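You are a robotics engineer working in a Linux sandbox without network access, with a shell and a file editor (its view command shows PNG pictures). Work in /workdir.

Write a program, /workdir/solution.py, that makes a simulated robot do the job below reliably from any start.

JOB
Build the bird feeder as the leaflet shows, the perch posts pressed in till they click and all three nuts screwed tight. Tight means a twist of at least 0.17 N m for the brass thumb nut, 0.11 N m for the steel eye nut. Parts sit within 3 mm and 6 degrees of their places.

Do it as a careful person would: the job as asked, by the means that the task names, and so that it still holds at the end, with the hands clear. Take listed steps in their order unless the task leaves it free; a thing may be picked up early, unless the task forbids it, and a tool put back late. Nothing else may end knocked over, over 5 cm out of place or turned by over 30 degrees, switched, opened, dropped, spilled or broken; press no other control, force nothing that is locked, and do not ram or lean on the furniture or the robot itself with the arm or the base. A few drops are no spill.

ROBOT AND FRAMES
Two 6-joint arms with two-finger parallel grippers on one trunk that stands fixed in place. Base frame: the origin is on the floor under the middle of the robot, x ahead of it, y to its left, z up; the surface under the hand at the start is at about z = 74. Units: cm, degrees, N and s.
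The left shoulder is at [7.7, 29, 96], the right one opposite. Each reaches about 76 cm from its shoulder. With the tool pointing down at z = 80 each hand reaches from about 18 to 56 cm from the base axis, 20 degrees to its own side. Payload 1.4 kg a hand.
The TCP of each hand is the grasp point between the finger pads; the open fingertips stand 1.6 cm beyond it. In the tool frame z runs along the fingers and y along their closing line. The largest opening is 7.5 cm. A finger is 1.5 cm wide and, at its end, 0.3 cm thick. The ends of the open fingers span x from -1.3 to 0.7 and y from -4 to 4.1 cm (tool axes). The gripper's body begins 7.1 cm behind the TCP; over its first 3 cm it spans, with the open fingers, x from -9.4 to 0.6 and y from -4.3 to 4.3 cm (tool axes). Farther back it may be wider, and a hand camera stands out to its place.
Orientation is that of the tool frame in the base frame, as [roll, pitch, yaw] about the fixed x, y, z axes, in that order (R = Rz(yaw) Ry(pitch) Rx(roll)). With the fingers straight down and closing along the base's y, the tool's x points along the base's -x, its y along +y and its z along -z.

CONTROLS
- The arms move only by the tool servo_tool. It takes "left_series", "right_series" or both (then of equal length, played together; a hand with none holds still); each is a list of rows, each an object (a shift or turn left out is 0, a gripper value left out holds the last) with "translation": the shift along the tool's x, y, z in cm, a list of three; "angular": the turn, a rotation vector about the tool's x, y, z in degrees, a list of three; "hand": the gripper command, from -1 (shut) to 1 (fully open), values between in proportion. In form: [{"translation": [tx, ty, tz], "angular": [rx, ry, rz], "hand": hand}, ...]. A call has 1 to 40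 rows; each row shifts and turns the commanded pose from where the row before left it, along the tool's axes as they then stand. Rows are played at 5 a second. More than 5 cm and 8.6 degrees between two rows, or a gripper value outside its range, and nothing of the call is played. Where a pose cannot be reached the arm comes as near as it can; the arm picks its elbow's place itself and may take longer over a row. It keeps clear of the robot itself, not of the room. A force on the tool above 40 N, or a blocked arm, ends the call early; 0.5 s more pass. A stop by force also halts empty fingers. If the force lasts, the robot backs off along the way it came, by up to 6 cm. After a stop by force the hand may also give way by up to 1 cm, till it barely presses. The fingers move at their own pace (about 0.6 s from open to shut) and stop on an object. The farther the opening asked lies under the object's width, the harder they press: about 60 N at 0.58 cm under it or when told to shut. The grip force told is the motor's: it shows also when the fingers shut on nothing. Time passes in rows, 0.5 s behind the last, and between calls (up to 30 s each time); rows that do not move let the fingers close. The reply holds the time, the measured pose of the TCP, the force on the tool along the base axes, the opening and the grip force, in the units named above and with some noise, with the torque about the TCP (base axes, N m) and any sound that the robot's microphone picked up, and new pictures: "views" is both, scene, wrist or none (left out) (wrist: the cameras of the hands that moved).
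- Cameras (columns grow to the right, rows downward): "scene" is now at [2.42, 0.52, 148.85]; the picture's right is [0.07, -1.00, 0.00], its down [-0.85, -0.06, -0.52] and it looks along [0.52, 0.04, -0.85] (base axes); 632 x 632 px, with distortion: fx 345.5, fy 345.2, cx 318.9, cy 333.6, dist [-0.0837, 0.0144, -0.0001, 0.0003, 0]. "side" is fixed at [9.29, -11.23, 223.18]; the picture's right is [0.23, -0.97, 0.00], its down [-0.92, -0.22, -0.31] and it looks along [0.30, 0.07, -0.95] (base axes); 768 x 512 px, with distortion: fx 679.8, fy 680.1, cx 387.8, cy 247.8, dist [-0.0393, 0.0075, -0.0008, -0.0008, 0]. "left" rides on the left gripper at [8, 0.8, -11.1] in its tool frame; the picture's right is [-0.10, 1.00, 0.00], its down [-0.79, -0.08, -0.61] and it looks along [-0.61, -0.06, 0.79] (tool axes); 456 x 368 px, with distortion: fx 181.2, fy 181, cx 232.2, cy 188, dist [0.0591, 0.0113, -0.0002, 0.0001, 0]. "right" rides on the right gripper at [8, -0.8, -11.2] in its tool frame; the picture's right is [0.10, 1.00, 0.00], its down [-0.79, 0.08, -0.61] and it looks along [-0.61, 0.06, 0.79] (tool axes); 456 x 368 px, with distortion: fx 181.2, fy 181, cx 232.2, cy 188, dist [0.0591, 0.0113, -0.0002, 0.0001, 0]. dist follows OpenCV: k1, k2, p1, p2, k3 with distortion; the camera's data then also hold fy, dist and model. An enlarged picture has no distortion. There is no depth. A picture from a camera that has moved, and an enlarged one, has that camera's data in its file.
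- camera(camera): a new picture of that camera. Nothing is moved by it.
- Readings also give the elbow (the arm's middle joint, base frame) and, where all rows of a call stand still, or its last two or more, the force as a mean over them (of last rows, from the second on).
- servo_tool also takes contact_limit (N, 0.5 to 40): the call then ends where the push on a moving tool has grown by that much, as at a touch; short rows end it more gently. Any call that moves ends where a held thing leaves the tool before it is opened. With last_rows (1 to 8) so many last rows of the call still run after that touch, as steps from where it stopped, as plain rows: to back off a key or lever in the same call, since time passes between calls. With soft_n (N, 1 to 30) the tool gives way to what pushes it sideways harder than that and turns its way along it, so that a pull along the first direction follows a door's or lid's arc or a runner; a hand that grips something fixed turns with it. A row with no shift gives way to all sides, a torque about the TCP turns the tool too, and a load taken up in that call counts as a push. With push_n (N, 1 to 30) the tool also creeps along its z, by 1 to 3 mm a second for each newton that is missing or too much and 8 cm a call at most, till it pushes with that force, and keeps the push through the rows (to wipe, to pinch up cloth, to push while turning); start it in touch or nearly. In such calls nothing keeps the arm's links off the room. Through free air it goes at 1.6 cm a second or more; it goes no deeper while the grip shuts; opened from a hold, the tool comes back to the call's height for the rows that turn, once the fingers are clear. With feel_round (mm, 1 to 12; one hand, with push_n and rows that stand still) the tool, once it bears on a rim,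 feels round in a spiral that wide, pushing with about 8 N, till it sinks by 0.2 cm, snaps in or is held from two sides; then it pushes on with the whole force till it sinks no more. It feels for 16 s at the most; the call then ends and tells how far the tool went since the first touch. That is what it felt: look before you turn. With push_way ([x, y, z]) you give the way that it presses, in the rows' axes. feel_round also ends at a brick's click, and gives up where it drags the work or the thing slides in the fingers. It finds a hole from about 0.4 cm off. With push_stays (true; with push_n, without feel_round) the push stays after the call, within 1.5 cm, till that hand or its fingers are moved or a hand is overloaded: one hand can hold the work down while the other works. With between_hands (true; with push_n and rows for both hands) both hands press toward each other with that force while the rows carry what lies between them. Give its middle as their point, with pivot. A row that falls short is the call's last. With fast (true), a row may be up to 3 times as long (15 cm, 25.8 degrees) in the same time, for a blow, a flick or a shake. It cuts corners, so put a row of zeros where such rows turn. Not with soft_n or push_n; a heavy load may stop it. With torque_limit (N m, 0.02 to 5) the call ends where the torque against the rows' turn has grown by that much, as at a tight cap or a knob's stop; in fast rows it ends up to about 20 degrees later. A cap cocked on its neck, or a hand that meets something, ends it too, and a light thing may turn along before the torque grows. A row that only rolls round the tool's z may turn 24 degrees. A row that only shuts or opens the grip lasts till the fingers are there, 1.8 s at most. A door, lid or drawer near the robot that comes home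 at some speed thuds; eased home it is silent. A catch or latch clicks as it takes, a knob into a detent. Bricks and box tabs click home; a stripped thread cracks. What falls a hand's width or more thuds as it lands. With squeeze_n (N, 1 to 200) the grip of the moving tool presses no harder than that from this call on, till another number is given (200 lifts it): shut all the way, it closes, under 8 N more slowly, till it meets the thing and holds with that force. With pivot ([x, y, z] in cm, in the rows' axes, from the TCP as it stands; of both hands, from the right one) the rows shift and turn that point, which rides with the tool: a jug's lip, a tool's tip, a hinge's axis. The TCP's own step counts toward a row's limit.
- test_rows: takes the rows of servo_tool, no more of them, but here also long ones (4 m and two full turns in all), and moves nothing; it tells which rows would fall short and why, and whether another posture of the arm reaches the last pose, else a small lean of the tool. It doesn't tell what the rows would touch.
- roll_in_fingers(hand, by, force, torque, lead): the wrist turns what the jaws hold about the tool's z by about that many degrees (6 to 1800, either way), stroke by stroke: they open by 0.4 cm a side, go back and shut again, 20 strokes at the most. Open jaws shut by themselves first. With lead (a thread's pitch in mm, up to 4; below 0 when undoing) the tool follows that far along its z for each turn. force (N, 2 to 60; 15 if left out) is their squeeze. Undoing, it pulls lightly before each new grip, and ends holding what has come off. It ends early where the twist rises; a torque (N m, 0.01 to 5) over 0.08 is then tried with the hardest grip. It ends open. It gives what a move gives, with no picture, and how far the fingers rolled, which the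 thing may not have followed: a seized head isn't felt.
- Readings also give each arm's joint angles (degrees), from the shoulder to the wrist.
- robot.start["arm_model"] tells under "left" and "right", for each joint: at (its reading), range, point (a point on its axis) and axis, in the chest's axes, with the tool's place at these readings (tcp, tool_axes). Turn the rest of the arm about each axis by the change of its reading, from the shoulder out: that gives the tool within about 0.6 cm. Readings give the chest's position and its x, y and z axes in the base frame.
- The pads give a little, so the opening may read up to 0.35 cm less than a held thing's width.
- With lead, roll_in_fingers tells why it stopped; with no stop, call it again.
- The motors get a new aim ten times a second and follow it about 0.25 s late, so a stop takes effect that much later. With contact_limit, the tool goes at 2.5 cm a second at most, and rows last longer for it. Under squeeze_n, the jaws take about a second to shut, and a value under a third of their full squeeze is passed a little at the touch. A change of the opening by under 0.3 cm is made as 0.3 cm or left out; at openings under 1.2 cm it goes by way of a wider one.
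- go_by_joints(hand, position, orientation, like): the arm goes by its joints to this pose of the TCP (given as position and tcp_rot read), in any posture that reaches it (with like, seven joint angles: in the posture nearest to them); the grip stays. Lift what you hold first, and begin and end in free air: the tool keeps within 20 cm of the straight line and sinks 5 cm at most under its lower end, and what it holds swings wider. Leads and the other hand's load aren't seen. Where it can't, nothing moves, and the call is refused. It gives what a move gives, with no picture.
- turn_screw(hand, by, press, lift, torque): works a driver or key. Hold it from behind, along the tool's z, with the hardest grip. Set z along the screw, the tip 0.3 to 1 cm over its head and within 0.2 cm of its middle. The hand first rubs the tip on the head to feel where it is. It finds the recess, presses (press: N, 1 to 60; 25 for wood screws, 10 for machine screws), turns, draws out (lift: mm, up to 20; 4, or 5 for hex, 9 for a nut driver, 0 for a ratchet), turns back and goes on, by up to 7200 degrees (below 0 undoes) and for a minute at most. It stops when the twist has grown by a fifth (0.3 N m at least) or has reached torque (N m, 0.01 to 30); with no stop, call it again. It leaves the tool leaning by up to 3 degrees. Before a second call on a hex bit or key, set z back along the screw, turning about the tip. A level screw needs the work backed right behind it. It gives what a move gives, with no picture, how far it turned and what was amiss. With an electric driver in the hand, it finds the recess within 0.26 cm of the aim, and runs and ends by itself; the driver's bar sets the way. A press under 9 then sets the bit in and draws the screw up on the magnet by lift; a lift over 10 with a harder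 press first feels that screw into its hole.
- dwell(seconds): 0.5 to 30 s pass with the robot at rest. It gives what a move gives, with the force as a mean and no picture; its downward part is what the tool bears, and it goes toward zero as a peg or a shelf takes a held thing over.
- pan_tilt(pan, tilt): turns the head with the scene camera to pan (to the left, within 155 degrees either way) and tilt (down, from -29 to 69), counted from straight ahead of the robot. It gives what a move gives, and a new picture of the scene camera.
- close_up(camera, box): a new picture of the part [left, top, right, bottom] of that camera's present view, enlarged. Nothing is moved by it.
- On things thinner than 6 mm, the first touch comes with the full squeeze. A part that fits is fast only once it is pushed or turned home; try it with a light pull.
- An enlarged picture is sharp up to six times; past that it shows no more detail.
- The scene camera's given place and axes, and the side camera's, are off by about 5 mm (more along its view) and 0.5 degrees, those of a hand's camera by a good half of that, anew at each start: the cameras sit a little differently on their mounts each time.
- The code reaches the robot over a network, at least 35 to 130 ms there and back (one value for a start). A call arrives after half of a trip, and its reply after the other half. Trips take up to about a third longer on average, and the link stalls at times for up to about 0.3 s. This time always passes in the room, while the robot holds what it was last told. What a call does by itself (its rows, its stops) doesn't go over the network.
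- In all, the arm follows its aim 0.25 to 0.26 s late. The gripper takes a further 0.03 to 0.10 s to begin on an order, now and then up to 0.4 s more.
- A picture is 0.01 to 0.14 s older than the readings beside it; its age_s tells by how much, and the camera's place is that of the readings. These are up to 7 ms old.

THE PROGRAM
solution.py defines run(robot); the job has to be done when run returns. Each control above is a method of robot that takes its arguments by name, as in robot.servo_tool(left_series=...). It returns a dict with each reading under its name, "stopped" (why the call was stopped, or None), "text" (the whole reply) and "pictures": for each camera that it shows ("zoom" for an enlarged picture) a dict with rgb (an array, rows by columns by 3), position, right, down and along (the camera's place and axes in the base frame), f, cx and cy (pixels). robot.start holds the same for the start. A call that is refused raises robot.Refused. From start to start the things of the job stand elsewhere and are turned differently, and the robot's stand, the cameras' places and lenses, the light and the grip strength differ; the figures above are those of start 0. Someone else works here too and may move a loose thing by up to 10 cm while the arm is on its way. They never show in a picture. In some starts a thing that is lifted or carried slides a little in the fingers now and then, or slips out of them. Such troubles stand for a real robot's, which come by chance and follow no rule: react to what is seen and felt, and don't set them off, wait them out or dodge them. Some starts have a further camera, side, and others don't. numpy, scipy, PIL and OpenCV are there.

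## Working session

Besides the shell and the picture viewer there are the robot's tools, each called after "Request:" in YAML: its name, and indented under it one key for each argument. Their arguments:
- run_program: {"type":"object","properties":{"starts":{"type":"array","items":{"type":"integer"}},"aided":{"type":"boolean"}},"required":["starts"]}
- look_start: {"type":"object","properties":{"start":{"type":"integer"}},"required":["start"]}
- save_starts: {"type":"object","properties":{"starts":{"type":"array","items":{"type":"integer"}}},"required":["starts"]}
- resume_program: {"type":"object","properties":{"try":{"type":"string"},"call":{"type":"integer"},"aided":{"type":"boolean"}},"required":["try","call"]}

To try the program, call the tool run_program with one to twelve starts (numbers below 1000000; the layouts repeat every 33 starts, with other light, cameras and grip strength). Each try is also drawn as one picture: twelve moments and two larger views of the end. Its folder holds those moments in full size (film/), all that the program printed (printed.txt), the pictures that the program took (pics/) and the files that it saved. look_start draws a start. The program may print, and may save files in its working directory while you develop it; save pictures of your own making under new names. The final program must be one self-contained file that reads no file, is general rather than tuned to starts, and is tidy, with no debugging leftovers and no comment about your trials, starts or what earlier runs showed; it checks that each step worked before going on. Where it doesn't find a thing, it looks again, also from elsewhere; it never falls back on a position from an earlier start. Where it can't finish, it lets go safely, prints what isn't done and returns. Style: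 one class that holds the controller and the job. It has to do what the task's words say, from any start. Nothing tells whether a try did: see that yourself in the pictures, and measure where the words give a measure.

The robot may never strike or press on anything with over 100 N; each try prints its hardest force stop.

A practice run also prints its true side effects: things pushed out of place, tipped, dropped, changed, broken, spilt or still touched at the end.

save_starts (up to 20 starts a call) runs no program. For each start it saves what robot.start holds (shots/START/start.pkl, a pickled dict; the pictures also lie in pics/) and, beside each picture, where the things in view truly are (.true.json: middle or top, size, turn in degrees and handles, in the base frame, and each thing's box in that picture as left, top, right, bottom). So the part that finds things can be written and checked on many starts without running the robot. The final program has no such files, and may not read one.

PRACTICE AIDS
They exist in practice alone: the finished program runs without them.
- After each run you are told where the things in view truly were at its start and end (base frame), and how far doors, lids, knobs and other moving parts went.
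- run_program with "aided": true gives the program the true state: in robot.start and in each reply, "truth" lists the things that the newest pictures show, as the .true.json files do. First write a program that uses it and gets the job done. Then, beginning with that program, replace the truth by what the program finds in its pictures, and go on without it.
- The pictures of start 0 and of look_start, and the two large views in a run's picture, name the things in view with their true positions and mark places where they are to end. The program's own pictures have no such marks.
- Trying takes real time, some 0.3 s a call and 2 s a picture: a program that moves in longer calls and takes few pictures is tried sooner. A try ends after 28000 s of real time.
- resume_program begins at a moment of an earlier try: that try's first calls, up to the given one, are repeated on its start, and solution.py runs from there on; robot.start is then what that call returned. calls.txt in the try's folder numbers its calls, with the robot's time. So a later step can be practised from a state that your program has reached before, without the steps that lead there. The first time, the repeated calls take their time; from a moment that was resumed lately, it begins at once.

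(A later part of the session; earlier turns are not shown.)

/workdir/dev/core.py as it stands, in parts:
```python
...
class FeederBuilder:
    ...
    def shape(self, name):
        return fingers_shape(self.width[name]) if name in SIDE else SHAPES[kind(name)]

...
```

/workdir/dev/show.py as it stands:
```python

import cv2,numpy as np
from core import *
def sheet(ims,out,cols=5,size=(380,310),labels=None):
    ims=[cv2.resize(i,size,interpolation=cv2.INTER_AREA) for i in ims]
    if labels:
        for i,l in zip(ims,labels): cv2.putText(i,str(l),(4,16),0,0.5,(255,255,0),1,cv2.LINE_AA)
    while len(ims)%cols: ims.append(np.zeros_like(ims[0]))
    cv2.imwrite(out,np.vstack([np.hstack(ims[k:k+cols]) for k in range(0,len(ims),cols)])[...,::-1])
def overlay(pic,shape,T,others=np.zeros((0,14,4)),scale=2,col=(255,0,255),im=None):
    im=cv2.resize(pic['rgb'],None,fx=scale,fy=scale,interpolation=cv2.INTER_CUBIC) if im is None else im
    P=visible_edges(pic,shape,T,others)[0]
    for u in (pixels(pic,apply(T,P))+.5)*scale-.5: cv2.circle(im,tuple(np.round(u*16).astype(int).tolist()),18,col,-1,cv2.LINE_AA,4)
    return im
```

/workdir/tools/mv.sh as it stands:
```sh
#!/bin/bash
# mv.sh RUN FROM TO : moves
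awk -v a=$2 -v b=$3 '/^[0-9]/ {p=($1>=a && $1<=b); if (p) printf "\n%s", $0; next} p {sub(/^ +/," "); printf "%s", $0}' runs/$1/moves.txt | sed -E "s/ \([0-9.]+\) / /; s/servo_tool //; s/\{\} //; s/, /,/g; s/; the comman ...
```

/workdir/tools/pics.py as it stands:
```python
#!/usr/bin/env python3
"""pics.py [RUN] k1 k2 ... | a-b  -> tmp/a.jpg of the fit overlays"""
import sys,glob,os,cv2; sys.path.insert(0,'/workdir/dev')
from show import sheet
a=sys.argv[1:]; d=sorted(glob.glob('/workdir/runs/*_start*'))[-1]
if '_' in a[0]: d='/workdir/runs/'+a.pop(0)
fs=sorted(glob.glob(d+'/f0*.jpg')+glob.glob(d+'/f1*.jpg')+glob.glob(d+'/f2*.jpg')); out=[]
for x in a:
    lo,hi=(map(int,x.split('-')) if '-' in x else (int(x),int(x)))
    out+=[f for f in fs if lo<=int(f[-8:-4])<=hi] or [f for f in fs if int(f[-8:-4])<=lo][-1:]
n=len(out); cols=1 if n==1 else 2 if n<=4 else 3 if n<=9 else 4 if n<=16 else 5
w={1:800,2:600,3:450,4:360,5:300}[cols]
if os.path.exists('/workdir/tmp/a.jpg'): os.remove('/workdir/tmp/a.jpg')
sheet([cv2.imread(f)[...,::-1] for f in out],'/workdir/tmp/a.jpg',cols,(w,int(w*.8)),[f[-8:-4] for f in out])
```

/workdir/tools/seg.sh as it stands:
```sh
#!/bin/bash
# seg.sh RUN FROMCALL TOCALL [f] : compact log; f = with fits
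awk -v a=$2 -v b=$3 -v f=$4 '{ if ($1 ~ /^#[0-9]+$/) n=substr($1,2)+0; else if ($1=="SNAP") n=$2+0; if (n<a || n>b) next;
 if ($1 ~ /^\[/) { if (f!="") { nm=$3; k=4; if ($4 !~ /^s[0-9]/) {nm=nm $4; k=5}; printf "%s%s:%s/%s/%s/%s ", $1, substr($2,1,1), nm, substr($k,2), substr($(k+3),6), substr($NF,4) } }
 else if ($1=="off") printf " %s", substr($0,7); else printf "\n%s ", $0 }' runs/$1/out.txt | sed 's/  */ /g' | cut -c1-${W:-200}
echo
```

```bash
cd /workdir && W=700 tools/seg.sh 045_start43 1074 1074 f; python3 tools/pics.py 045_start43 929-958
```

```text
#1074 1335s carry thumb 2 zmax 97 [928]s:floor/0.83/0.00/0 [929]l:ALL/0.67/0.25/4 [930]l:floor/0.00/0.00/0 [931]l:rod2/0.46/0.21/3 [932]l:thumb2/0.64/0.03/2 [933]s:floor/0.86/0.01/0 [934]s:rod2/0.00/0.00/0 [935]s:bar/0.77/0.13/15 [936]s:thumb2/0.77/0.15/2 [937]l:floor/0.00/0.00/0 [938]l:rod2/0.00/0.00/0 [939]l:bar/0.93/0.31/6 [940]l:thumb2/0.63/0.02/1 [941]l:floor/0.00/0.00/0 [942]l:rod2/0.00/0.00/0 [943]l:bar/0.90/0.05/1 [944]l:thumb2/0.62/0.03/1 off [ 0.01 -0.01 0.9 ][945]s:floor/0.84/0.04/1 [946]l:floor/0.00/0.00/0 [947]l:rod2/0.00/0.00/0 [948]l:bar/0.94/0.15/4 [949]l:thumb2/0.59/0.06/3 
```

View /workdir/tmp/a.jpg

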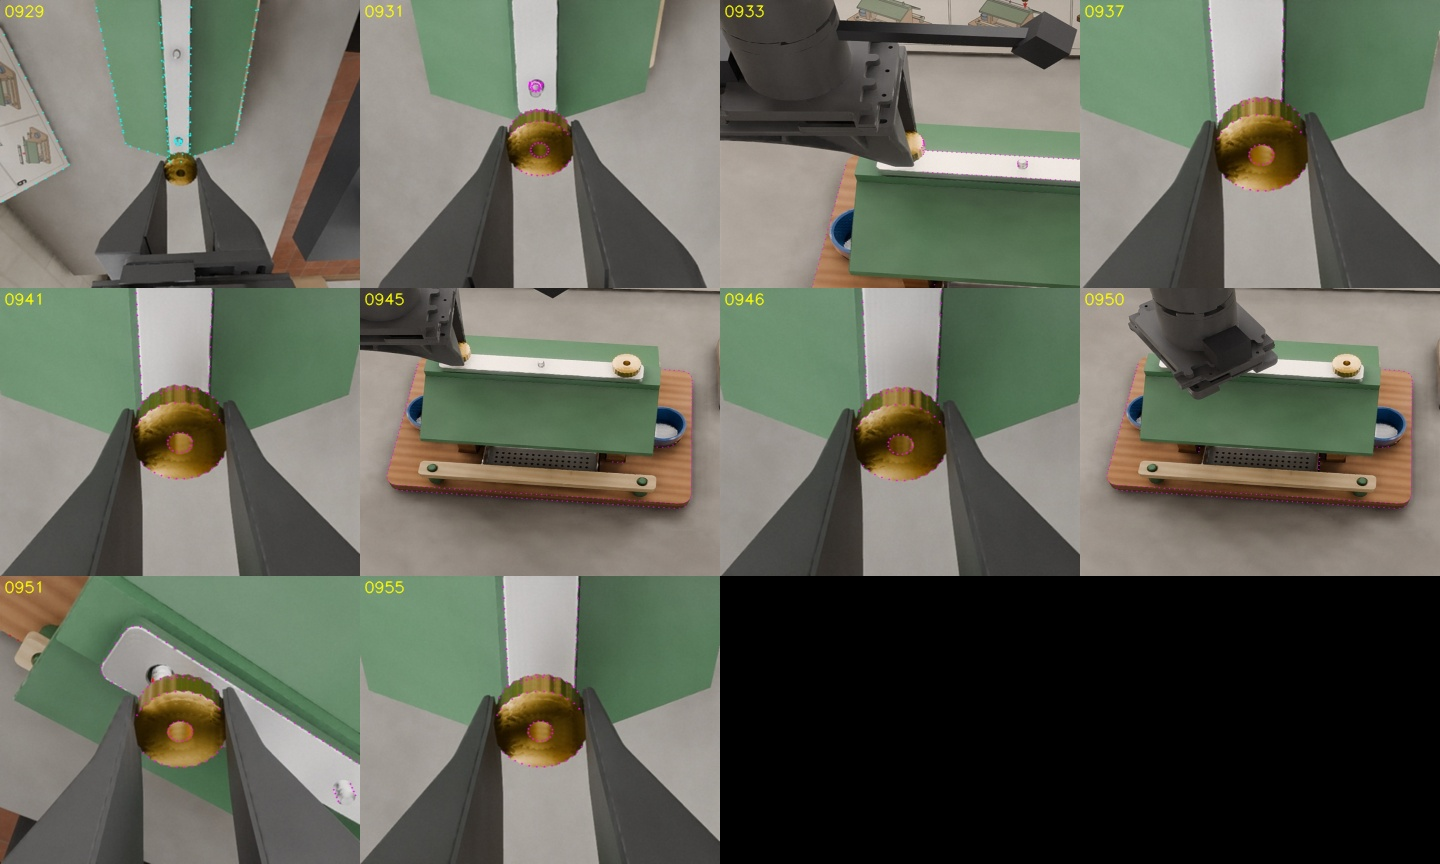

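```bash
cd /workdir && python3 - <<'E'
import cv2,numpy as np
a=[cv2.imread('runs/045_start43/f%04d.jpg'%k) for k in (933,945,951,931)]
print([x.shape for x in a])
a=[cv2.resize(x,(700,int(700*x.shape[0]/x.shape[1])),interpolation=cv2.INTER_CUBIC) for x in a]
h=max(x.shape[0] for x in a); a=[np.pad(x,((0,h-x.shape[0]),(0,0),(0,0))) for x in a]
cv2.imwrite('tmp/a.jpg',np.vstack([np.hstack(a[:2]),np.hstack(a[2:])]))
E
tools/mv.sh 045_start43 1074 1098 | cut -c1-200; grep -n "thumb" src/27_grips.py src/10_shapes.py
```

```text
[(948, 948, 3), (948, 948, 3), (560, 684, 3), (560, 684, 3)]

1075 1341.2 rows[25] l p[39.89,9.74,97.38] F[1.0,-0.9,-0.1] M[-0.01,0.0,0.02] w2.38 f33.2 lag l 0.40 0.58
1079 1343.3 rows[3] l p[39.69,9.85,93.73] F[2.4,-0.8,0.2] M[-0.02,0.05,0.0] w2.38 f33.1 lag l 0.40 0.39
1082 1344.8 rows[1] l p[40.04,9.86,93.74] F[-2.5,0.6,-0.5] M[-0.01,0.02,0.01] w2.38 f32.9 lag l 0.49 0.71
1083 1345.7 rows[1] l p[40.04,10.08,93.59] F[1.2,-1.3,0.0] M[0.01,0.04,0.03] w2.38 f33.2 lag l 0.38 0.53
1084 1346.5 rows[1] l p[39.94,10.04,93.49] F[1.4,-0.3,-1.7] M[0.01,-0.01,0.02] w2.38 f33.0 lag l 0.31 0.43
1085 1347.3 rows[1] l p[39.91,10.03,93.47] F[1.1,0.1,-0.9] M[0.04,0.01,-0.03] w2.38 f33.7 lag l 0.26 0.37
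1087 1348.5 rows[1] l p[40.12,9.91,93.68] F[-0.4,0.4,-1.7] M[0.0,-0.01,0.0] w2.38 f33.0 lag l 0.41 0.59
1088 1349.3 rows[1] l p[39.85,9.98,93.42] F[2.9,-1.6,0.2] M[0.02,0.04,-0.01] w2.38 f33.6 lag l 0.30 0.56
1089 1350.8 rows[4] l p[39.96,10.0,92.91] F[-0.7,0.0,0.5] M[0.03,0.0,0.0] w2.36 f32.7 lag l 0.31 0.93
1092 1358.0 {'fast': True,'torque_limit': 0.15} rows[30] l p[40.07,9.62,92.88] F[-0.3,1.4,-0.2] M[-0.04,0.01,-0.01] w2.36 f32.7 lag l 0.37 0.27
1095 1359.8 rows[2] l p[40.1,9.71,93.07] F[0.3,0.2,-0.9] M[-0.01,0.02,0.01] w2.36 f31.8 lag l 0.27 0.27
1096 1360.8 rows[2] l p[40.08,9.72,93.37] F[0.1,-0.1,-1.0] M[-0.01,-0.01,0.01] w2.36 f32.2 lag l 0.30 0.28
1097 1361.9 rows[2] l p[40.22,9.67,93.73] F[-1.8,0.4,-0.6] M[-0.03,-0.02,-0.01] w2.36 f32.4 lag l 0.37 0.38
1098 1368.5 {'fast': True} rows[30] l p[40.02,9.96,93.68] F[3.3,-0.9,0.8] M[0.04,0.04,-0.01] w2.36 f32.6 lag l 0.21 0.39

src/27_grips.py:17:             pane=along((0, 2.5, 4.5), 6.8, 0.3, 0.12), thumb=[((0, 0, 0.95), X, 2.46, 0)],
src/27_grips.py:24:WRENCH = dict(thumb=(3.3, 1.1, 0.26), eye=(4.3, 2.8, 0.19))
src/27_grips.py:48:              thumb=fitting([shift(u, 0, 16.06) for u in (7.4, -7.4)], 0.3, [0.84]), eye=fitting([shift(0, 0, 16.06)], 0, [0.8]))
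src/10_shapes.py:158:def thumb_shape(hub=0.9, outer=1.23, low=0.48, high=1.38, hole=0.33):
src/10_shapes.py:244:              thumb=thumb_shape(), eye=eye_shape(), rack=rack_shape(), holder=holder_shape(), leaflet=leaflet_shape(),
src/10_shapes.py:246:ROUND = ('post', 'cup', 'thumb', 'rod')
src/10_shapes.py:247:NUTS = ('thumb', 'eye')
src/10_shapes.py:255:             thumb=[(0, 0), (180, 0), (90, 0)], eye=[(101, 0), (0, 0)])
```

View /workdir/tmp/a.jpg

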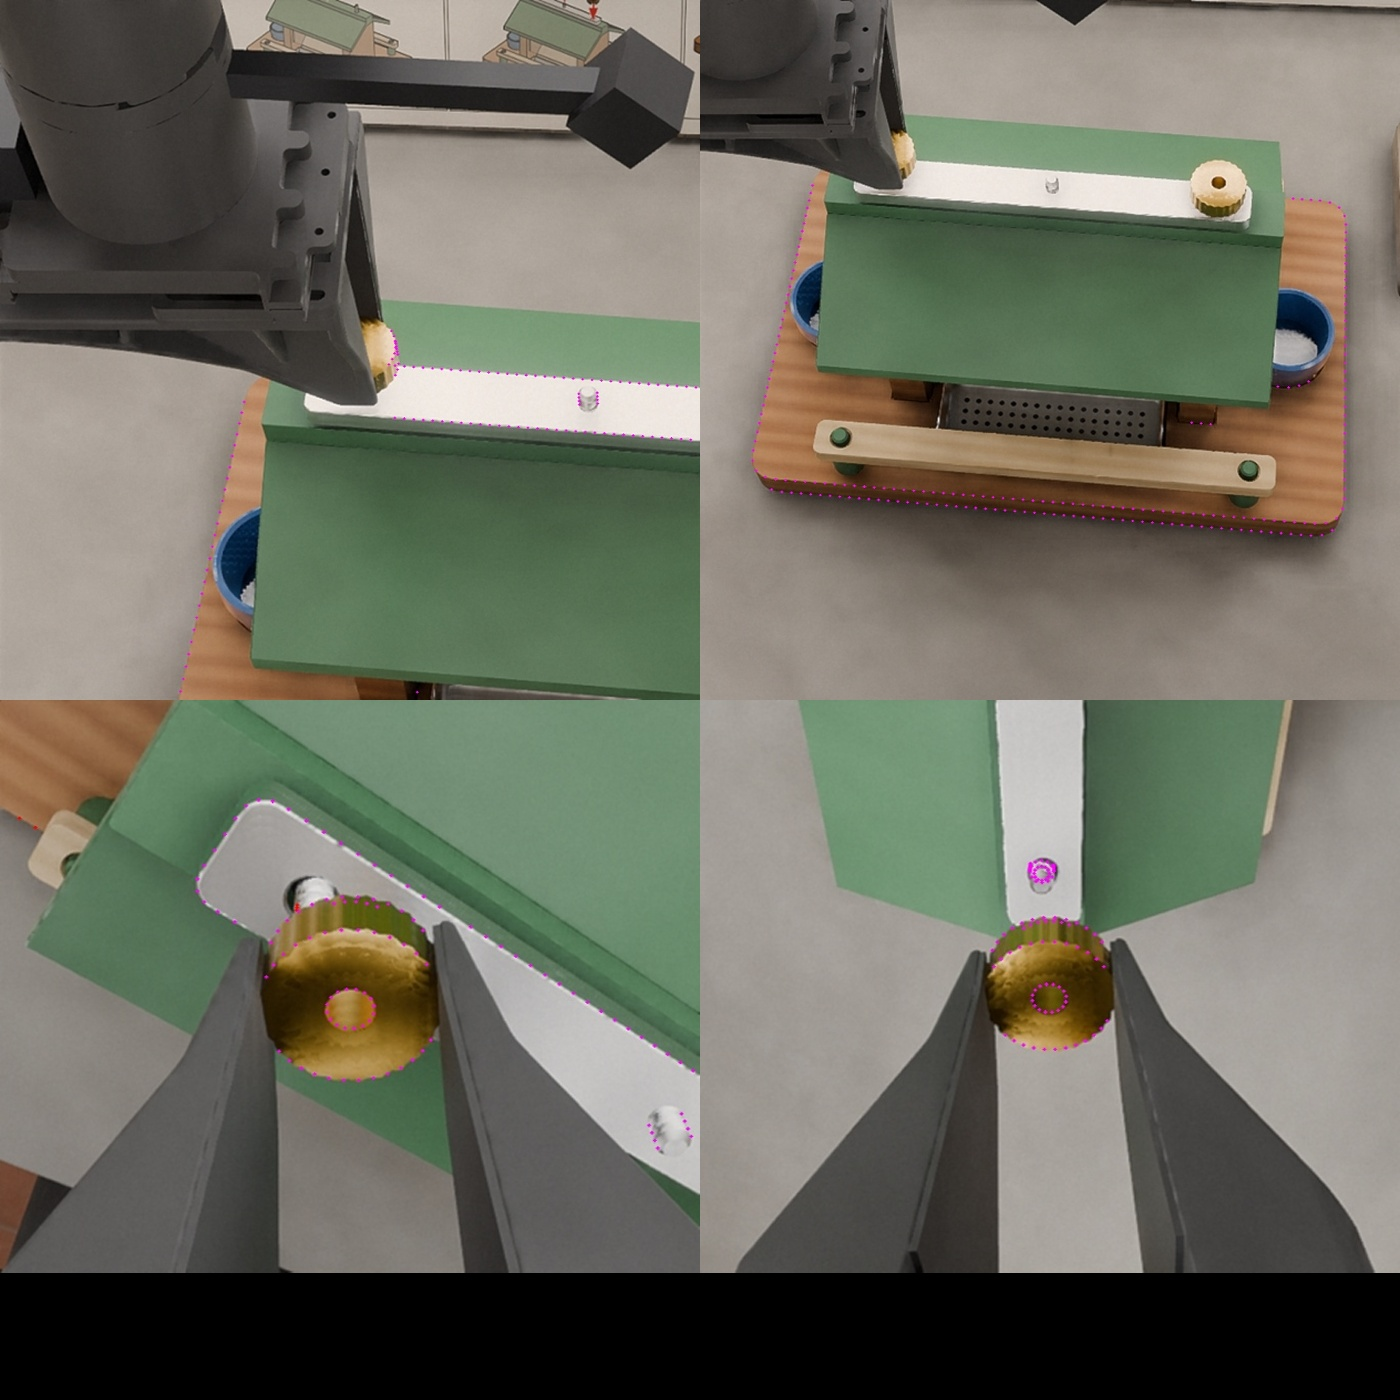

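```bash
cd /workdir && cat src/30_class.py src/37_watch.py
```

```text
PARK = np.array([-120.0, 0, 125, 50, 90, 0])
AREA = box((16, 92), (-58, 58), (TABLE, TABLE + 8))
THINGS = ['floor', 'leaflet', 'roof', 'end 1', 'rack', 'end 2', 'pane 1', 'pane 2', 'rail 1', 'rail 2', 'holder', 'wedge',
          'cup 1', 'cup 2', 'post 1', 'post 2', 'post 3', 'post 4', 'thumb 1', 'thumb 2', 'pan 1', 'pan 2', 'bar', 'eye']
SQUEEZE = dict(cup=15, pan=30, post=50, thumb=40, eye=40)
MATES = dict(rail='post', end='rod', pane='end', roof='rod', bar='rod', thumb='rod', eye='bar')
OUT_OF_REACH = 'out of reach'
DEAD_END, NO_WAY = 9, 20    # the costs of a move from which no way on is known, and of one that cannot be made
FASTENED = ('post',) + NUTS
STANDS = dict(end='rack', pane='rack', post='holder')
SLOTS = dict(end=[turn(2, a) @ shift(-10.6, 0, 0.6) for a in (0, 180)], pane=[shift(0, y, 0.6) for y in (2.8, -2.8)],
             post=[shift(x, 0, 0.6) for x in (-6.3, -2.1, 2.1, 6.3)])


class Trouble(Exception):
    """A step did not work."""


class FeederBuilder:
    """The controller of the two arms and the job."""

    def __init__(self, robot):
        self.robot = robot
        self.rng = np.random.default_rng(0)
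        self.reply = robot.start
        self.lens = dict(robot.start['pictures'])
        self.reading = {h: self.tool_reading(h) for h in SIDE}
        self.command = dict(self.reading)
        self.angles = {h: joint_angles(h, self.reading[h]) for h in SIDE}
        self.width = {h: self.reply[h + '_width'] for h in SIDE}
        self.gap = dict(self.width)    # the width to which each hand was last opened
        self.mount = {h: inv(self.reading[h]) @ camera_pose(self.lens[h]) for h in SIDE}
        self.value, self.parent, self.index, self.cov = {}, {}, {}, np.zeros((0, 0))
        self.things, self.table_tone, self.table = [], {}, None
        self.seat, self.fast, self.home = {}, set(), {}    # fitted parts, fastened ones, stands' own places
        self.pinch, self.adrift, self.mirages, self.clicks, self.setbacks = {}, set(), [], 0, 0
        self.start_filter()

    def note(self, *words):
        """A hook for progress reports."""

    # ------------------------------------------------------------ the filter
    # Each entry is a pose relative to its parent (a thing, a hand or the room), except the joints'
    # errors.  A hand's true pose is base * arm(readings + errors) * local, where `local` takes up
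    # what the arm's model leaves unexplained near the present posture.

    def start_filter(self):
        self.enter('scene', camera_pose(self.lens['scene']), spread((0.5, 0.5, 0.9), 0.5))
        for h, s in SIDE.items():
            at_shoulder = adjoint(shift(6, 30 * s, 96))
            self.enter(h + ' base', np.eye(4), at_shoulder @ spread(1.5, 0.7) @ at_shoulder.T)
            self.enter(h + ' joints', np.array([0, 0, -1.0, 0, 0, 0, 0, 0, 0.3, 0.6, 0.9, 0]),
                       np.diag([0.7, 0.8, 1.2, 3.5, 2.5, 2.5, 0.01, 0.06, 0.2, 0.4, 0.8, 0.5]) ** 2)
            self.enter(h + ' local', np.eye(4), spread(0.1, 0.15))
            self.enter(h + ' eye', self.mount[h], spread(0.35, 0.3), h)
            now = self.angles[h]
            self.angles[h] = joint_angles(h, shift(35, 20 * s, 88) @ turn(1, 180))
            tool = self.pose(h)
            self.update(self.rates(h, None)[:3], delta(tool, links(h, self.angles[h])[-1])[:3], 0.7 ** 2 * np.eye(3))
            self.angles[h] = now

    def enter(self, name, value, cov, parent=None):
        """Sets an entry anew, with no tie to the others."""
        if name not in self.index:
            self.index[name] = slice(len(self.cov), len(self.cov) + len(cov))
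            self.cov = np.pad(self.cov, (0, len(cov)))
        i = self.index[name]
        self.cov[i, :] = self.cov[:, i] = 0
        self.cov[i, i] = cov
        self.value[name], self.parent[name] = value, parent

    def attach(self, name, parent):
        """From now on a thing moves with this parent."""
        change = np.eye(len(self.cov))
        change[self.index[name]] = self.rates(name, parent)
        self.cov = change @ self.cov @ change.T
        self.value[name], self.parent[name] = inv(self.pose(parent)) @ self.pose(name), parent

    def loosen(self, name, cov):
        self.cov[self.index[name], self.index[name]] += cov

    def joint_errors(self, hand, q):
        errors = self.value[hand + ' joints']
        return errors[:6] + errors[6:] * joint_loads(hand, links(hand, q))

    def pose(self, name):
        """The true pose of a thing, camera or hand in the room."""
        if name is None:
            return np.eye(4)
        if name in SIDE:
            return self.true_tool(name, self.angles[name])
        return self.pose(self.parent[name]) @ self.value[name]

    def true_tool(self, hand, q):
        return self.value[hand + ' base'] @ links(hand, q + self.joint_errors(hand, q))[-1] @ self.value[hand + ' local']

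    def angles_for(self, hand, T):
        """The joint readings at which the tool truly is at T (one pose, or many with the present sag)."""
        q = joint_angles(hand, inv(self.value[hand + ' base']) @ T @ inv(self.value[hand + ' local']))
        rough = q - self.joint_errors(hand, self.angles[hand])
        return q - self.joint_errors(hand, rough) if q.ndim == 1 else rough

    def twists(self, name):
        A = np.zeros((6, len(self.cov)))
        while name is not None and name not in SIDE:
            A[:, self.index[name]] = adjoint(self.pose(name))
            name = self.parent[name]
        if name is not None:
            q, base = self.angles[name], adjoint(self.value[name + ' base'])
            J = base @ joint_twists(name, links(name, q + self.joint_errors(name, q)))
            A[:, self.index[name + ' base']] = base
            A[:, self.index[name + ' joints']] = np.c_[J, J * joint_loads(name, links(name, q))]
            A[:, self.index[name + ' local']] = adjoint(self.pose(name))
        return A

    def rates(self, name, seen_from):
        """How a thing's pose relative to another changes with the filter's entries."""
        return adjoint(inv(self.pose(name))) @ (self.twists(name) - self.twists(seen_from))

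    def doubt(self, name, seen_from):
        A = self.rates(name, seen_from)
        return A @ self.cov @ A.T

    def update(self, A, miss, noise, rounds=1, relinearise=None):
        before, change = dict(self.value), np.zeros(len(self.cov))
        for k in range(rounds):
            if k:
                A, miss = relinearise()
            gain = np.linalg.solve(A @ self.cov @ A.T + noise, A @ self.cov).T
            change = gain @ (miss + A @ change)
            for name, i in self.index.items():
                self.value[name] = before[name] + change[i] if before[name].ndim == 1 else before[name] @ step(change[i])
        keep = np.eye(len(self.cov)) - gain @ A
        self.cov = keep @ self.cov @ keep.T + gain @ noise @ gain.T

    def measure(self, name, seen_from, T, noise):
        """Tells the filter that a thing's pose relative to another is T."""
        def linearise():
            return self.rates(name, seen_from), delta(inv(self.pose(seen_from)) @ self.pose(name), T)
        A, miss = linearise()
        self.update(A, miss, noise, 3 if np.linalg.norm(miss[3:]) > DEG else 1, linearise)

    def tool_reading(self, hand):
        R = Rotation.from_euler('xyz', self.reply[hand + '_tcp_rot'], degrees=True).as_matrix()
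        return frame(R, self.reply[hand + '_position'])

    def arm_is_at(self, hand, reading):
        """Takes in a new reading; the farther the arm went, the less its local error still holds."""
        q = joint_angles(hand, reading)
        if np.isnan(q).any():
            q = np.delete(self.reply[hand + '_joint angles'], 2)
        went = np.linalg.norm(q - self.angles[hand])
        self.reading[hand], self.angles[hand] = reading, q
        if went > 0.3:
            name, keep = hand + ' local', np.exp(-0.01 - went / 120 - (went / 60) ** 2)
            i = self.index[name]
            self.cov[i, :] *= keep
            self.cov[:, i] *= keep
            self.loosen(name, (1 - keep ** 2) * spread(0.1, 0.15))
            self.value[name] = step(keep * delta(np.eye(4), self.value[name]))

    # ------------------------------------------------------------ looking

    def eye(self, camera):
        return camera if camera == 'scene' else camera + ' eye'

    def shape(self, name):
        return fingers_shape(self.width[name]) if name in SIDE else SHAPES[kind(name)]

    def zoom(self, camera, points, margin=1.0):
        """An enlarged picture of some points of the room, or None if they are out of view."""
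        lens = self.lens[camera]
        size = np.array(lens['rgb'].shape[1::-1])
        P = apply(inv(self.pose(self.eye(camera))), points)
        P = P[P[:, 2] > 2]
        if not len(P):
            return None
        uv = pixels(lens, P)
        pad = margin * lens['f'] / P[:, 2].min()
        low, high = np.clip(uv.min(0) - pad, 0, size), np.clip(uv.max(0) + pad, 0, size)
        if (high - low).min() < 4:
            return None
        half = np.maximum((high - low) / 2, size / 12)
        middle = np.clip((low + high) / 2, half, size - half)
        corners = [int(round(v)) for v in np.r_[middle - half, middle + half]]
        picture = self.ask('close_up', camera=camera, box=corners)['pictures']['zoom']
        picture['camera'] = camera
        if camera in SIDE:
            self.arm_is_at(camera, camera_pose(picture) @ inv(self.mount[camera]))
        return picture

    def in_view(self, picture):
        """The things that may show in a picture, with their poses in its camera's frame."""
        view, size = inv(self.pose(self.eye(picture['camera']))), np.array(picture['rgb'].shape[1::-1])
        poses = {n: view @ self.pose(n) for n in self.things}
        corners = {n: pixels(picture, apply(T, self.shape(n)['corners'])) for n, T in poses.items()}
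        return {n: poses[n] for n, uv in corners.items() if (uv.max(0) > 0).all() and (uv.min(0) < size).all()}

    def screens(self, picture, *names):
        """The solids, in the camera's frame, that may hide some things in a picture."""
        camera = picture['camera']
        view = inv(self.pose(self.eye(camera)))
        solids = [moved_solids(T, self.shape(n)['solids'], 0.12 * (n in self.seat)) for n, T in self.in_view(picture).items() if n not in names]
        for h in SIDE:
            if h not in names:
                solids.append(moved_solids(view @ self.pose(h), gripper_solids(self.width[h]), 0.1 if h == camera else 0.5))
            if h != camera:
                solids.append(moved_solids(view, self.arm_solids(h)))
        return np.concatenate(solids + [moved_solids(view, PLATE_SOLID)])

    def arm_solids(self, hand):
        F = self.true_links(hand)
        return np.array([moved_solids(F[link], solid, 0.25) for link, _, solid in ARM_PIECES[hand]])

    def true_links(self, hand):
        q = self.angles[hand]
        return [self.value[hand + ' base'] @ F for F in links(hand, q + self.joint_errors(hand, q))[:-1]] + [self.pose(hand)]

    def fit(self, picture, name, T=None, extra=0.0):
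        """Fits a thing near where it is expected, or near the pose T; `extra` widens the search."""
        eye, shape = self.eye(picture['camera']), self.shape(name)
        if T is None:
            T, cov = self.pose(name), self.doubt(name, eye)
        else:
            A = adjoint(inv(T)) @ self.twists(eye)
            cov = A @ self.cov @ A.T
        T, cov, screens = inv(self.pose(eye)) @ T, 2 * cov + spread(0.03, 0.1) + extra, self.screens(picture, name)
        if kind(name) == 'pane' and name in self.things and (self.carrier(name) or self.guide(name) is not None) and not self.edge_on(picture, name):
            tinted = fit_pose(glass_in(picture, self.table_tone[picture['camera']]), shape, T, cov, screens, self.rng)
            found = refine_pose(picture, shape, tinted['pose'], T, cov, screens, (2, 1))
            found['score'] = tinted['score'] * bool(found['score'])
        else:
            found = fit_pose(picture, shape, T, cov, screens, self.rng)
        found['moved'] = np.linalg.norm(apply(found['pose'], shape['middle']) - apply(T, shape['middle']))
        found['colour'] = found['part'] = 0.0
        if found['score']:
            found['part'] = found['count'] / len(visible_edges(endless(picture), shape, found['pose'], NOTHING)[0])
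            inside = sample(tones(picture), found['inside'][None])[0] - self.table_tone[picture['camera']]
            found['colour'] = likeness(inside, shape['colour']).mean() if shape['colour'] else 1.0
        return found

    def edge_on(self, picture, name):
        """Whether a picture shows a pane so narrow that it tells nothing about its place within its own plane."""
        return kind(name) == 'pane' and abs(unit((inv(self.pose(name)) @ self.pose(self.eye(picture['camera'])))[:3, 3] - 4 * UP)[1]) < 0.2

    def accept(self, picture, name, found, flaws=0.0):
        info, pull = found['info'].copy(), found['pull'].copy()
        if kind(name) in ROUND:
            info[5, :] = info[:, 5] = pull[5] = 0
        noise = np.linalg.inv(info + np.linalg.inv(spread(20, 90)))
        flaws += spread((0.5, 0.01, 0.5), (0.03, 5, 0.03)) if self.edge_on(picture, name) else spread(0.01, 0.03)
        self.measure(name, self.eye(picture['camera']), found['pose'] @ step(noise @ pull), noise + flaws)

    # ------------------------------------------------------------ moving

    def ask(self, tool, **arguments):
        try:
            reply = getattr(self.robot, tool)(**arguments)
        except self.robot.Refused as refusal:
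            raise Trouble(f'the robot refused a call: {refusal}') from refusal
        self.clicks += any(said.startswith('heard') and 'snap' in said for said in reply['text'].splitlines())
        return reply

    def call(self, tool, **arguments):
        self.reply = self.ask(tool, **arguments)
        for h in SIDE:
            if h + '_position' in self.reply:
                self.arm_is_at(h, self.tool_reading(h))
                self.width[h] = self.reply[h + '_width']
        return self.reply

    def play(self, ways, opening=None, **options):
        """Plays commanded poses, a list for each hand; gives why it stopped, or None."""
        count = max(len(way) for way in ways.values())
        for first in range(0, count, 40):
            series, lines = {}, {}
            for h, way in ways.items():
                lines[h] = [self.command[h]] + (list(way) + [way[-1]] * count)[first:min(first + 40, count)]
                series[h + '_series'] = rows(lines[h][0], lines[h][1:])
                if opening is not None:
                    series[h + '_series'][0]['hand'] = float(np.clip(opening / 3.75 - 1, -1, 1))
                    self.gap[h] = opening or self.gap[h]
            reply = self.call('servo_tool', **series, **options)
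            trouble = reply['stopped'] or (OUT_OF_REACH in reply['text'] and OUT_OF_REACH)
            for h, line in lines.items():
                if not trouble:
                    self.command[h] = line[-1]
                elif 'lies on the row' in reply['text']:
                    self.command[h] = nearest_on(line, self.reading[h])
                else:
                    self.command[h] = self.reading[h]
            self.adrift.update(ways if trouble else ())
            for h in filter(self.held, ways):
                if 'left the tool' in str(trouble) or self.width[h] < min(0.4 * self.pinch[h], 0.5):
                    self.forget(self.held(h))
                    raise Trouble('a part slipped out of the fingers')
            if trouble:
                return trouble
        return None

    def held(self, hand):
        return next((n for n in self.things if self.parent[n] == hand), None)

    def carrier(self, name):
        """The hand that a thing moves with, or None."""
        return name if name is None or name in SIDE else self.carrier(self.parent[name])

    def joint_way(self, hand, waypoints, length=4.7, angle=8.2):
        """Commanded poses through some sets of joint readings, as few as the rows' limits allow, slowing down at the end."""
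        last, q = self.command[hand], joint_angles(hand, self.command[hand])
        q = self.angles[hand] if np.isnan(q).any() else q
        dense = []
        for goal in waypoints:
            dense += list(np.linspace(q, goal, 2 + int(3 * np.abs(goal - q).max()))[1:])
            q = goal
        poses, way, at = links(hand, np.array(dense))[-1], [], 0
        for k, (T, following) in enumerate(zip(poses[:-1], poses[1:])):
            turned = np.arccos(np.clip((np.sum(last[:3, :3] * following[:3, :3]) - 1) / 2, -1, 1)) / DEG
            if max(np.linalg.norm(following[:3, 3] - last[:3, 3]) / length, turned / angle, (k - at) / 30) > min(1, 0.2 + (len(poses) - k) / 50):
                way.append(T)
                last, at = T, k
        return way + [poses[-1]]

    def commanded(self, hand, T):
        q = self.angles_for(hand, T)
        if not q[2] > min(STRETCHED - 3, self.angles[hand][2] - 1):
            raise Trouble(f'the {hand} arm is too short for a pose')
        return links(hand, q)[-1]

    def glide(self, hand, T, length=3.0, angle=6.0, **options):
        """Takes the tool straight to the true pose T."""
        return self.play({hand: straight(self.command[hand], self.commanded(hand, T), length, angle)}, **options)


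    # ------------------------------------------------------------ keeping track of things

    def refit(self, picture, name, keen=False):
        """Brings a thing's pose up to date from a picture.  The head also seeks round about for a loose
        thing that fits badly; with `keen`, any camera does for any thing.  True if it was seen, False if it
        is not there, None if the picture cannot tell."""
        found, slack, widened = self.fit(picture, name), self.slack(name), 0
        roams = (keen or (picture['camera'] == 'scene' and self.parent[name] is None)) and not self.edge_on(picture, name)
        for scale, count, score in ((1, 25, 0.55), (12, 60, 0.65)) if roams else ():
            if found['count'] >= 8 and (found['score'] < 0.72 or (keen and scale == 1)):
                wider = self.fit(picture, name, extra=scale * slack)
                if wider['score'] > max(found['score'] + 0.06, score) and wider['count'] >= count and not \
                        (self.parent[name] is None and name not in HOLLOW and self.taken(name, self.pose(self.eye(picture['camera'])) @ wider['pose'])):
                    found, widened = wider, scale
        self.note('fit', name, picture, found)
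        if found['count'] < 20 or found['part'] < 0.08:
            return None
        score = found['score'] + 0.13 * (name == 'eye')    # bright steel takes the colour of what is behind it
        if score < 0.38:
            return False if found['part'] > 0.4 else None
        if score < 0.4 + 0.01 * min(found['odd'], 35) + 0.15 * (kind(name) in ('pane', 'rod')):
            return None
        if name not in SIDE and (widened or found['odd'] > 20):
            self.loosen(name, max(widened, 0.1) * slack)
        if picture['camera'] in SIDE and found['odd'] > 20 and self.parent.get(name) not in SIDE:
            self.loosen(picture['camera'] + ' local', spread(0.1, 0.15))
        self.accept(picture, name, found)
        return True

    def slack(self, name):
        """How far a thing may slide unnoticed: along a rod or groove, in the fingers, in its seat, or on the table."""
        if name in SIDE or kind(name) == 'rod':
            return np.zeros((6, 6))
        if self.guide(name) is not None and (kind(name) == 'end' or self.parent[name] not in SIDE):
            return spread((0.08, 0.08, 0.3), 0.6)
        if self.parent[name] in SIDE:
            A, rock = adjoint(inv(self.value[name]) @ shift(0, 0, 0.5)), 0.1 if kind(name) == 'pane' else 1
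            return A @ spread((0.4, 0.03 * rock, 0.4), (rock, 8, rock)) @ A.T
        if self.parent[name]:
            return spread(0.15, 1.5) if name in self.seat or self.parent[name] != 'floor' else spread(0.3, 5)
        return level_spread(self.pose(name), self.shape(name)['middle'], 0.6, 40 / self.shape(name)['size'].max(), 0.01, 0.05)

    def guide(self, name, depth=1.0, play=1.0):
        """The free place whose rod, pins or grooves a loose part has entered by more than some depth, or None."""
        for place in self.free_places(name) if name in self.loose_parts() else ():
            off = (inv(self.pose('floor')) @ self.pose(name) - place)[:3, 3]
            if np.hypot(*off[:2]) < play and -3 < off[2] < PLACES[kind(name)].rises[0] - depth:
                return place
        return None

    def inspect(self, camera, name, also=(), margin=1.2):
        """Takes a close look at a thing, and at some others beside it."""
        picture = self.zoom(camera, apply(self.pose(name), self.shape(name)['corners']), margin)
        if picture is None:
            return None
        for other in also:
            self.refit(picture, other)
        return self.refit(picture, name, True)

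    def follow(self, name):
        """Keeps track of the floor or the rack from the head, however far it has been shifted."""
        T, shape = self.pose(name), self.shape(name)
        self.loosen(name, level_spread(T, shape['middle'], 0.03, 0.1, 0, 0))
        if self.inspect('scene', name, margin=2.5) is not False:
            return
        picture, fits = self.zoom('scene', apply(T, shape['corners']), 11), []
        for way in box(*[np.arange(-10.5, 11, 3.5)] * 2, (0,)):
            self.value[name] = shift(*way) @ T
            fits.append(self.fit(picture, name, extra=level_spread(T, shape['middle'], 1.8, 8)))
        self.value[name] = T
        found = max(fits, key=lambda f: f['score'] * (f['part'] > 0.2))
        if found['score'] < 0.55:
            raise Trouble(f'the {name} is not to be seen')
        self.loosen(name, level_spread(T, shape['middle'], 10, 20, 0.01, 0.05))
        self.accept(picture, name, found)
        raise Trouble(f'the {name} has been moved')

    def look_around(self, hand):
        """Tells where a hand is from all that its camera sees."""
        eye = hand + ' eye'
        picture = self.zoom(hand, apply(self.pose(eye), box((-9, 9), (-8, 3), (10,))), 0)
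        if hand not in self.table_tone:
            self.learn_table(picture)
        standing = {n: T for n, T in self.in_view(picture).items() if not self.carrier(n)}
        floor, at_hand = inv(self.pose(eye)) @ self.pose('floor'), adjoint(inv(self.pose('floor')) @ self.pose(hand))
        for scale in (2, 10) if standing else ():
            shape = scenery([(inv(floor) @ T, self.shape(n)) for n, T in standing.items()])
            cov = scale * (self.doubt('floor', eye) + at_hand @ spread(0.1, 0.2) @ at_hand.T)
            found = fit_pose(picture, shape, floor, cov, self.screens(picture, *standing), self.rng)
            self.note('around', picture, shape, found, apart(floor, found['pose']))
            if found['score'] > 0.5 and found['count'] > 25:
                self.loosen(hand + ' local', spread(0.1, 0.15) * (found['odd'] > 5))
                self.accept(picture, 'floor', found, at_hand @ spread(0.1, 0.25) @ at_hand.T)
                break
        if 'floor' in standing:
            self.refit(picture, 'floor')

    def learn_fingers(self, hand):
        """Finds how the hand's camera sits, from the open fingers in its picture."""
        picture = self.zoom(hand, apply(self.pose(hand), box((-3, 1), (-5.5, 5.5), (-3, 1.6))), 0.5)
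        return self.refit(picture, hand)
```

```bash
cd /workdir && cat src/20_fit.py
```

```text
# ---------------------------------------------------------------- fitting shapes to pictures
# Poses here are those of a thing in the camera's frame; pictures are free of distortion.

NOTHING = np.zeros((0, 14, 4))
CONTRAST = dict(glass=0.06, drab=0.08)    # the step in tone that makes half an edge, for materials with faint ones


def camera_pose(picture):
    u, _, v = np.linalg.svd(np.c_[picture['right'], picture['down'], picture['along']])
    return frame(u @ v, picture['position'])


def pixels(picture, P):
    ray = P[..., :2] / np.maximum(P[..., 2:], 0.5)
    if 'dist' in picture:
        r2 = np.minimum((ray ** 2).sum(-1, keepdims=True), 4)
        ray = ray * (1 + picture['dist'][0] * r2 + picture['dist'][1] * r2 ** 2)
    return ray * picture['f'] + [picture['cx'], picture['cy']]


def hidden(P, solids):
    """Which points have a solid between them and the origin."""
    if not len(solids) or not len(P):
        return np.zeros(len(P), bool)
    S = solids.astype(np.float32)
    rate = (P.astype(np.float32) @ S[..., :3].reshape(-1, 3).T).reshape(len(P), *S.shape[:2])
    rate[np.abs(rate) < 1e-6] = 1e-6
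    t = -S[..., 3] / rate
    enter, leave = np.where(rate < 0, t, -np.inf).max(2), np.where(rate > 0, t, np.inf).min(2)
    return ((enter < leave) & (enter < 1) & (leave > 0)).any(1)


def visible_edges(picture, shape, T, others):
    """Edge points in sight, their normals in the picture, which are on the outline, and their rows."""
    E = shape['edges']
    sight = unit(E[:, :3] - inv(T)[:3, 3])
    across = unit(np.cross(E[:, 3:6], sight))
    P = E[:, :3] + across * E[:, 12:]
    facing = -np.einsum('nfk,nk->nf', E[:, 6:12].reshape(-1, 2, 3), sight)
    round_body = E[:, 12] != 0
    C = apply(T, P)
    uv = pixels(picture, C)
    size, outline = np.array(picture['rgb'].shape[1::-1]), round_body | (facing.min(1) < 0)
    i = np.flatnonzero((round_body | (facing.max(1) > 0.08)) & (C[:, 2] > 2) & (uv > 3).all(1) & (uv < size - 4).all(1)
                       & (np.abs((E[:, 3:6] * sight).sum(1)) < 0.97) & (outline | ('silhouette' not in picture)))
    i = i[~hidden(C[i], np.concatenate([moved_solids(T, shape['solids'], -shape['shrink']), others]))]
    outward = across[i] * np.sign(E[i, 12:] + ((E[i, 6:9] + E[i, 9:12]) * across[i]).sum(1, keepdims=True))
    along = unit(pixels(picture, apply(T, P[i] + 0.01 * E[i, 3:6])) - uv[i])
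    normals = along[:, ::-1] * [-1, 1]
    normals *= np.where((normals * (pixels(picture, apply(T, P[i] + 0.01 * outward)) - uv[i])).sum(1) < 0, -1, 1)[:, None]
    return P[i], normals, outline[i], i


def pixel_rates(picture, T, P):
    """How the points' pixels move with the six-vector of the pose."""
    C = apply(T, P)
    A = np.zeros((len(P), 2, 3))
    A[:, 0, 0] = A[:, 1, 1] = picture['f'] / C[:, 2]
    A[:, :, 2] = -picture['f'] * C[:, :2] / C[:, 2:] ** 2
    A = A @ T[:3, :3]
    return np.concatenate([A, np.cross(P[:, None], A)], 2)


def tones(picture):
    """Log brightness, red against blue, and green against both."""
    if 'tones' not in picture:
        g = np.log(cv2.GaussianBlur(picture['rgb'].astype(np.float32), (0, 0), 0.7) + 25)
        picture['tones'] = np.dstack([g.mean(2), 1.5 * (g[..., 0] - g[..., 2]), 2 * g[..., 1] - g[..., 0] - g[..., 2]])
    return picture['tones']


def glass_in(picture, table_tone):
    """A picture that shows nothing but the silhouette of glass, which tints whatever is behind it green."""
    _, red, green = (cv2.GaussianBlur(tones(picture), (0, 0), 1.8) - table_tone).transpose(2, 0, 1)
    tint = np.clip(9 * (green - 0.22 * np.maximum(red, 0) - 0.005), 0, 0.4).astype(np.float32)
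    return dict({key: picture[key] for key in ('rgb', 'f', 'cx', 'cy')}, tones=np.dstack([tint, 0 * tint, 0 * tint]), silhouette=True)


def edge_maps(picture, level):
    """Edge strength (0 to 1) for eight directions, in a picture made `level` times smaller."""
    if level not in picture:
        small = cv2.resize(tones(picture), None, fx=1 / level, fy=1 / level, interpolation=cv2.INTER_AREA)
        gx, gy = cv2.Sobel(small, cv2.CV_32F, 1, 0) / 4, cv2.Sobel(small, cv2.CV_32F, 0, 1) / 4
        a, b = (gx * gx - gy * gy).sum(2), 2 * (gx * gy).sum(2)
        power = [np.maximum(a * float(np.cos(t)) + b * float(np.sin(t)), 0) for t in np.arange(8) * np.pi / 4]
        picture[level] = np.array([cv2.GaussianBlur(e / (e + 0.02), (0, 0), 0.8) for e in power])
    return picture[level]


def rough_poses(picture, shape, T, cov, others, rng):
    """The few best poses within the covariance, by an annealed random search."""
    P, normals = visible_edges(picture, shape, T, others)[:2]
    if len(P) < 8:
        return [T]
    some = rng.permutation(len(P))[:160]
    P, normals = P[some], normals[some]
    J = pixel_rates(picture, T, P)
    H = np.einsum('nai,naj->ij', J, J) / len(P)
    doubt = np.sqrt(np.trace(H @ cov))
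    if doubt < 2:
        return [T]
    uv = pixels(picture, apply(T, P))
    way = np.round(np.arctan2(normals[:, 1], normals[:, 0]) * 8 / np.pi).astype(int) % 8
    prior, best, scatter = np.linalg.inv(cov), np.zeros((1, 6)), 1.5 * cov
    for level in [n for n in (8, 4, 2) if n < max(doubt / 3, 2.1)]:
        maps = edge_maps(picture, level)
        for narrow in (1.0, 0.6):
            tried = np.repeat(best, 900 // len(best), 0)
            tried = np.vstack([best, tried + rng.multivariate_normal(np.zeros(6), scatter, len(tried), check_valid='ignore')])
            at = ((uv.ravel() + tried @ J.reshape(-1, 6).T).reshape(len(tried), -1, 2) + 0.5) / level
            at = np.clip(at, 0, np.array(maps.shape[:0:-1]) - 1).astype(np.int32)
            score = maps[way, at[..., 1], at[..., 0]].mean(1) - 0.004 * ((tried @ prior) * tried).sum(1)
            best = tried[np.argsort(-score)[:30]]
            scatter = np.linalg.inv(prior + H / (level * narrow) ** 2)
    distinct = []
    for d in best:
        if all((d - e) @ H @ (d - e) > 16 for e in distinct):
            distinct.append(d)
    return [T @ step(d) for d in distinct[:3]] + [T]


def sample(image, uv):
    uv = uv.astype(np.float32)
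    return cv2.remap(image, uv[..., 0], uv[..., 1], cv2.INTER_LINEAR, borderMode=cv2.BORDER_REPLICATE)


def edge_peaks(picture, uv, normals, reach, contrast=0.11):
    """Offsets and strengths (0 to 1) of the edges that cross each normal."""
    across = normals[:, None] * np.arange(-reach - 2, reach + 3)[:, None]
    along = normals[:, ::-1] * [-1, 1]
    strip = sum(sample(tones(picture), (uv + along * k)[:, None] + across) for k in (-1.5, 0, 1.5)) / 3
    g = np.linalg.norm(strip[:, 2:] - strip[:, :-2], axis=2)
    a, b, c = g[:, :-2], g[:, 1:-1], g[:, 2:]
    peak = (b >= a) & (b > c)
    offsets = np.arange(-reach, reach + 1) + np.where(peak, 0.5 * (a - c) / np.minimum(a - 2 * b + c, -1e-6), 0)
    return offsets, np.where(peak, b * b / (b * b + contrast ** 2), 0)


def refine_pose(picture, shape, T, expected, cov, others, widths):
    """Draws the edges onto the picture's.  Gives the pose, how well it fits, and what the picture
    alone says about it (information matrix and vector)."""
    prior = np.linalg.inv(cov)
    for width in widths:
        P, normals, outline, _ = visible_edges(picture, shape, T, others)
        if len(P) < 8:
            return dict(pose=T, score=0.0, count=len(P))
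        C = apply(T, P)
        J = np.einsum('na,nai->ni', normals, pixel_rates(picture, T, P))
        fuzz = max(1.0, 0.02 * picture['f'] / np.median(C[:, 2]))
        width = max(width, fuzz)
        offsets, strength = edge_peaks(picture, pixels(picture, C), normals, int(3 * width + 1), CONTRAST.get(shape['colour'], 0.11))
        d, off = np.zeros(6), delta(expected, T)
        for _ in range(6):
            w = strength * np.exp(-0.5 * ((offsets - (J @ d)[:, None]) / width) ** 2)
            total = w.sum(1)
            aim = (w * offsets).sum(1) / (total + 1e-9)
            weight = min(1, 40 / len(P)) / (0.6 * width) ** 2 * total / (total + 0.25)
            H, b = (J.T * weight) @ J, J.T @ (weight * aim)
            d = np.linalg.solve(H + prior, b - prior @ off)
        T = T @ step(d)
    off = delta(expected, T)
    return dict(pose=T, score=w.max(1).mean(), count=len(P), info=H, pull=b - H @ d, odd=off @ prior @ off,
                inside=(pixels(picture, C) - (2 + 4 * fuzz) * normals)[outline | ~outline.any()])


def fit_pose(picture, shape, T, cov, others, rng):
    widths = (5, 2.5) if 'silhouette' in picture else (4, 2, 1)
    fits = [refine_pose(picture, shape, start, T, cov, others, widths) for start in rough_poses(picture, shape, T, cov, others, rng)]
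    return max(fits, key=lambda f: f['score'] - 0.002 * f.get('odd', 0))
```

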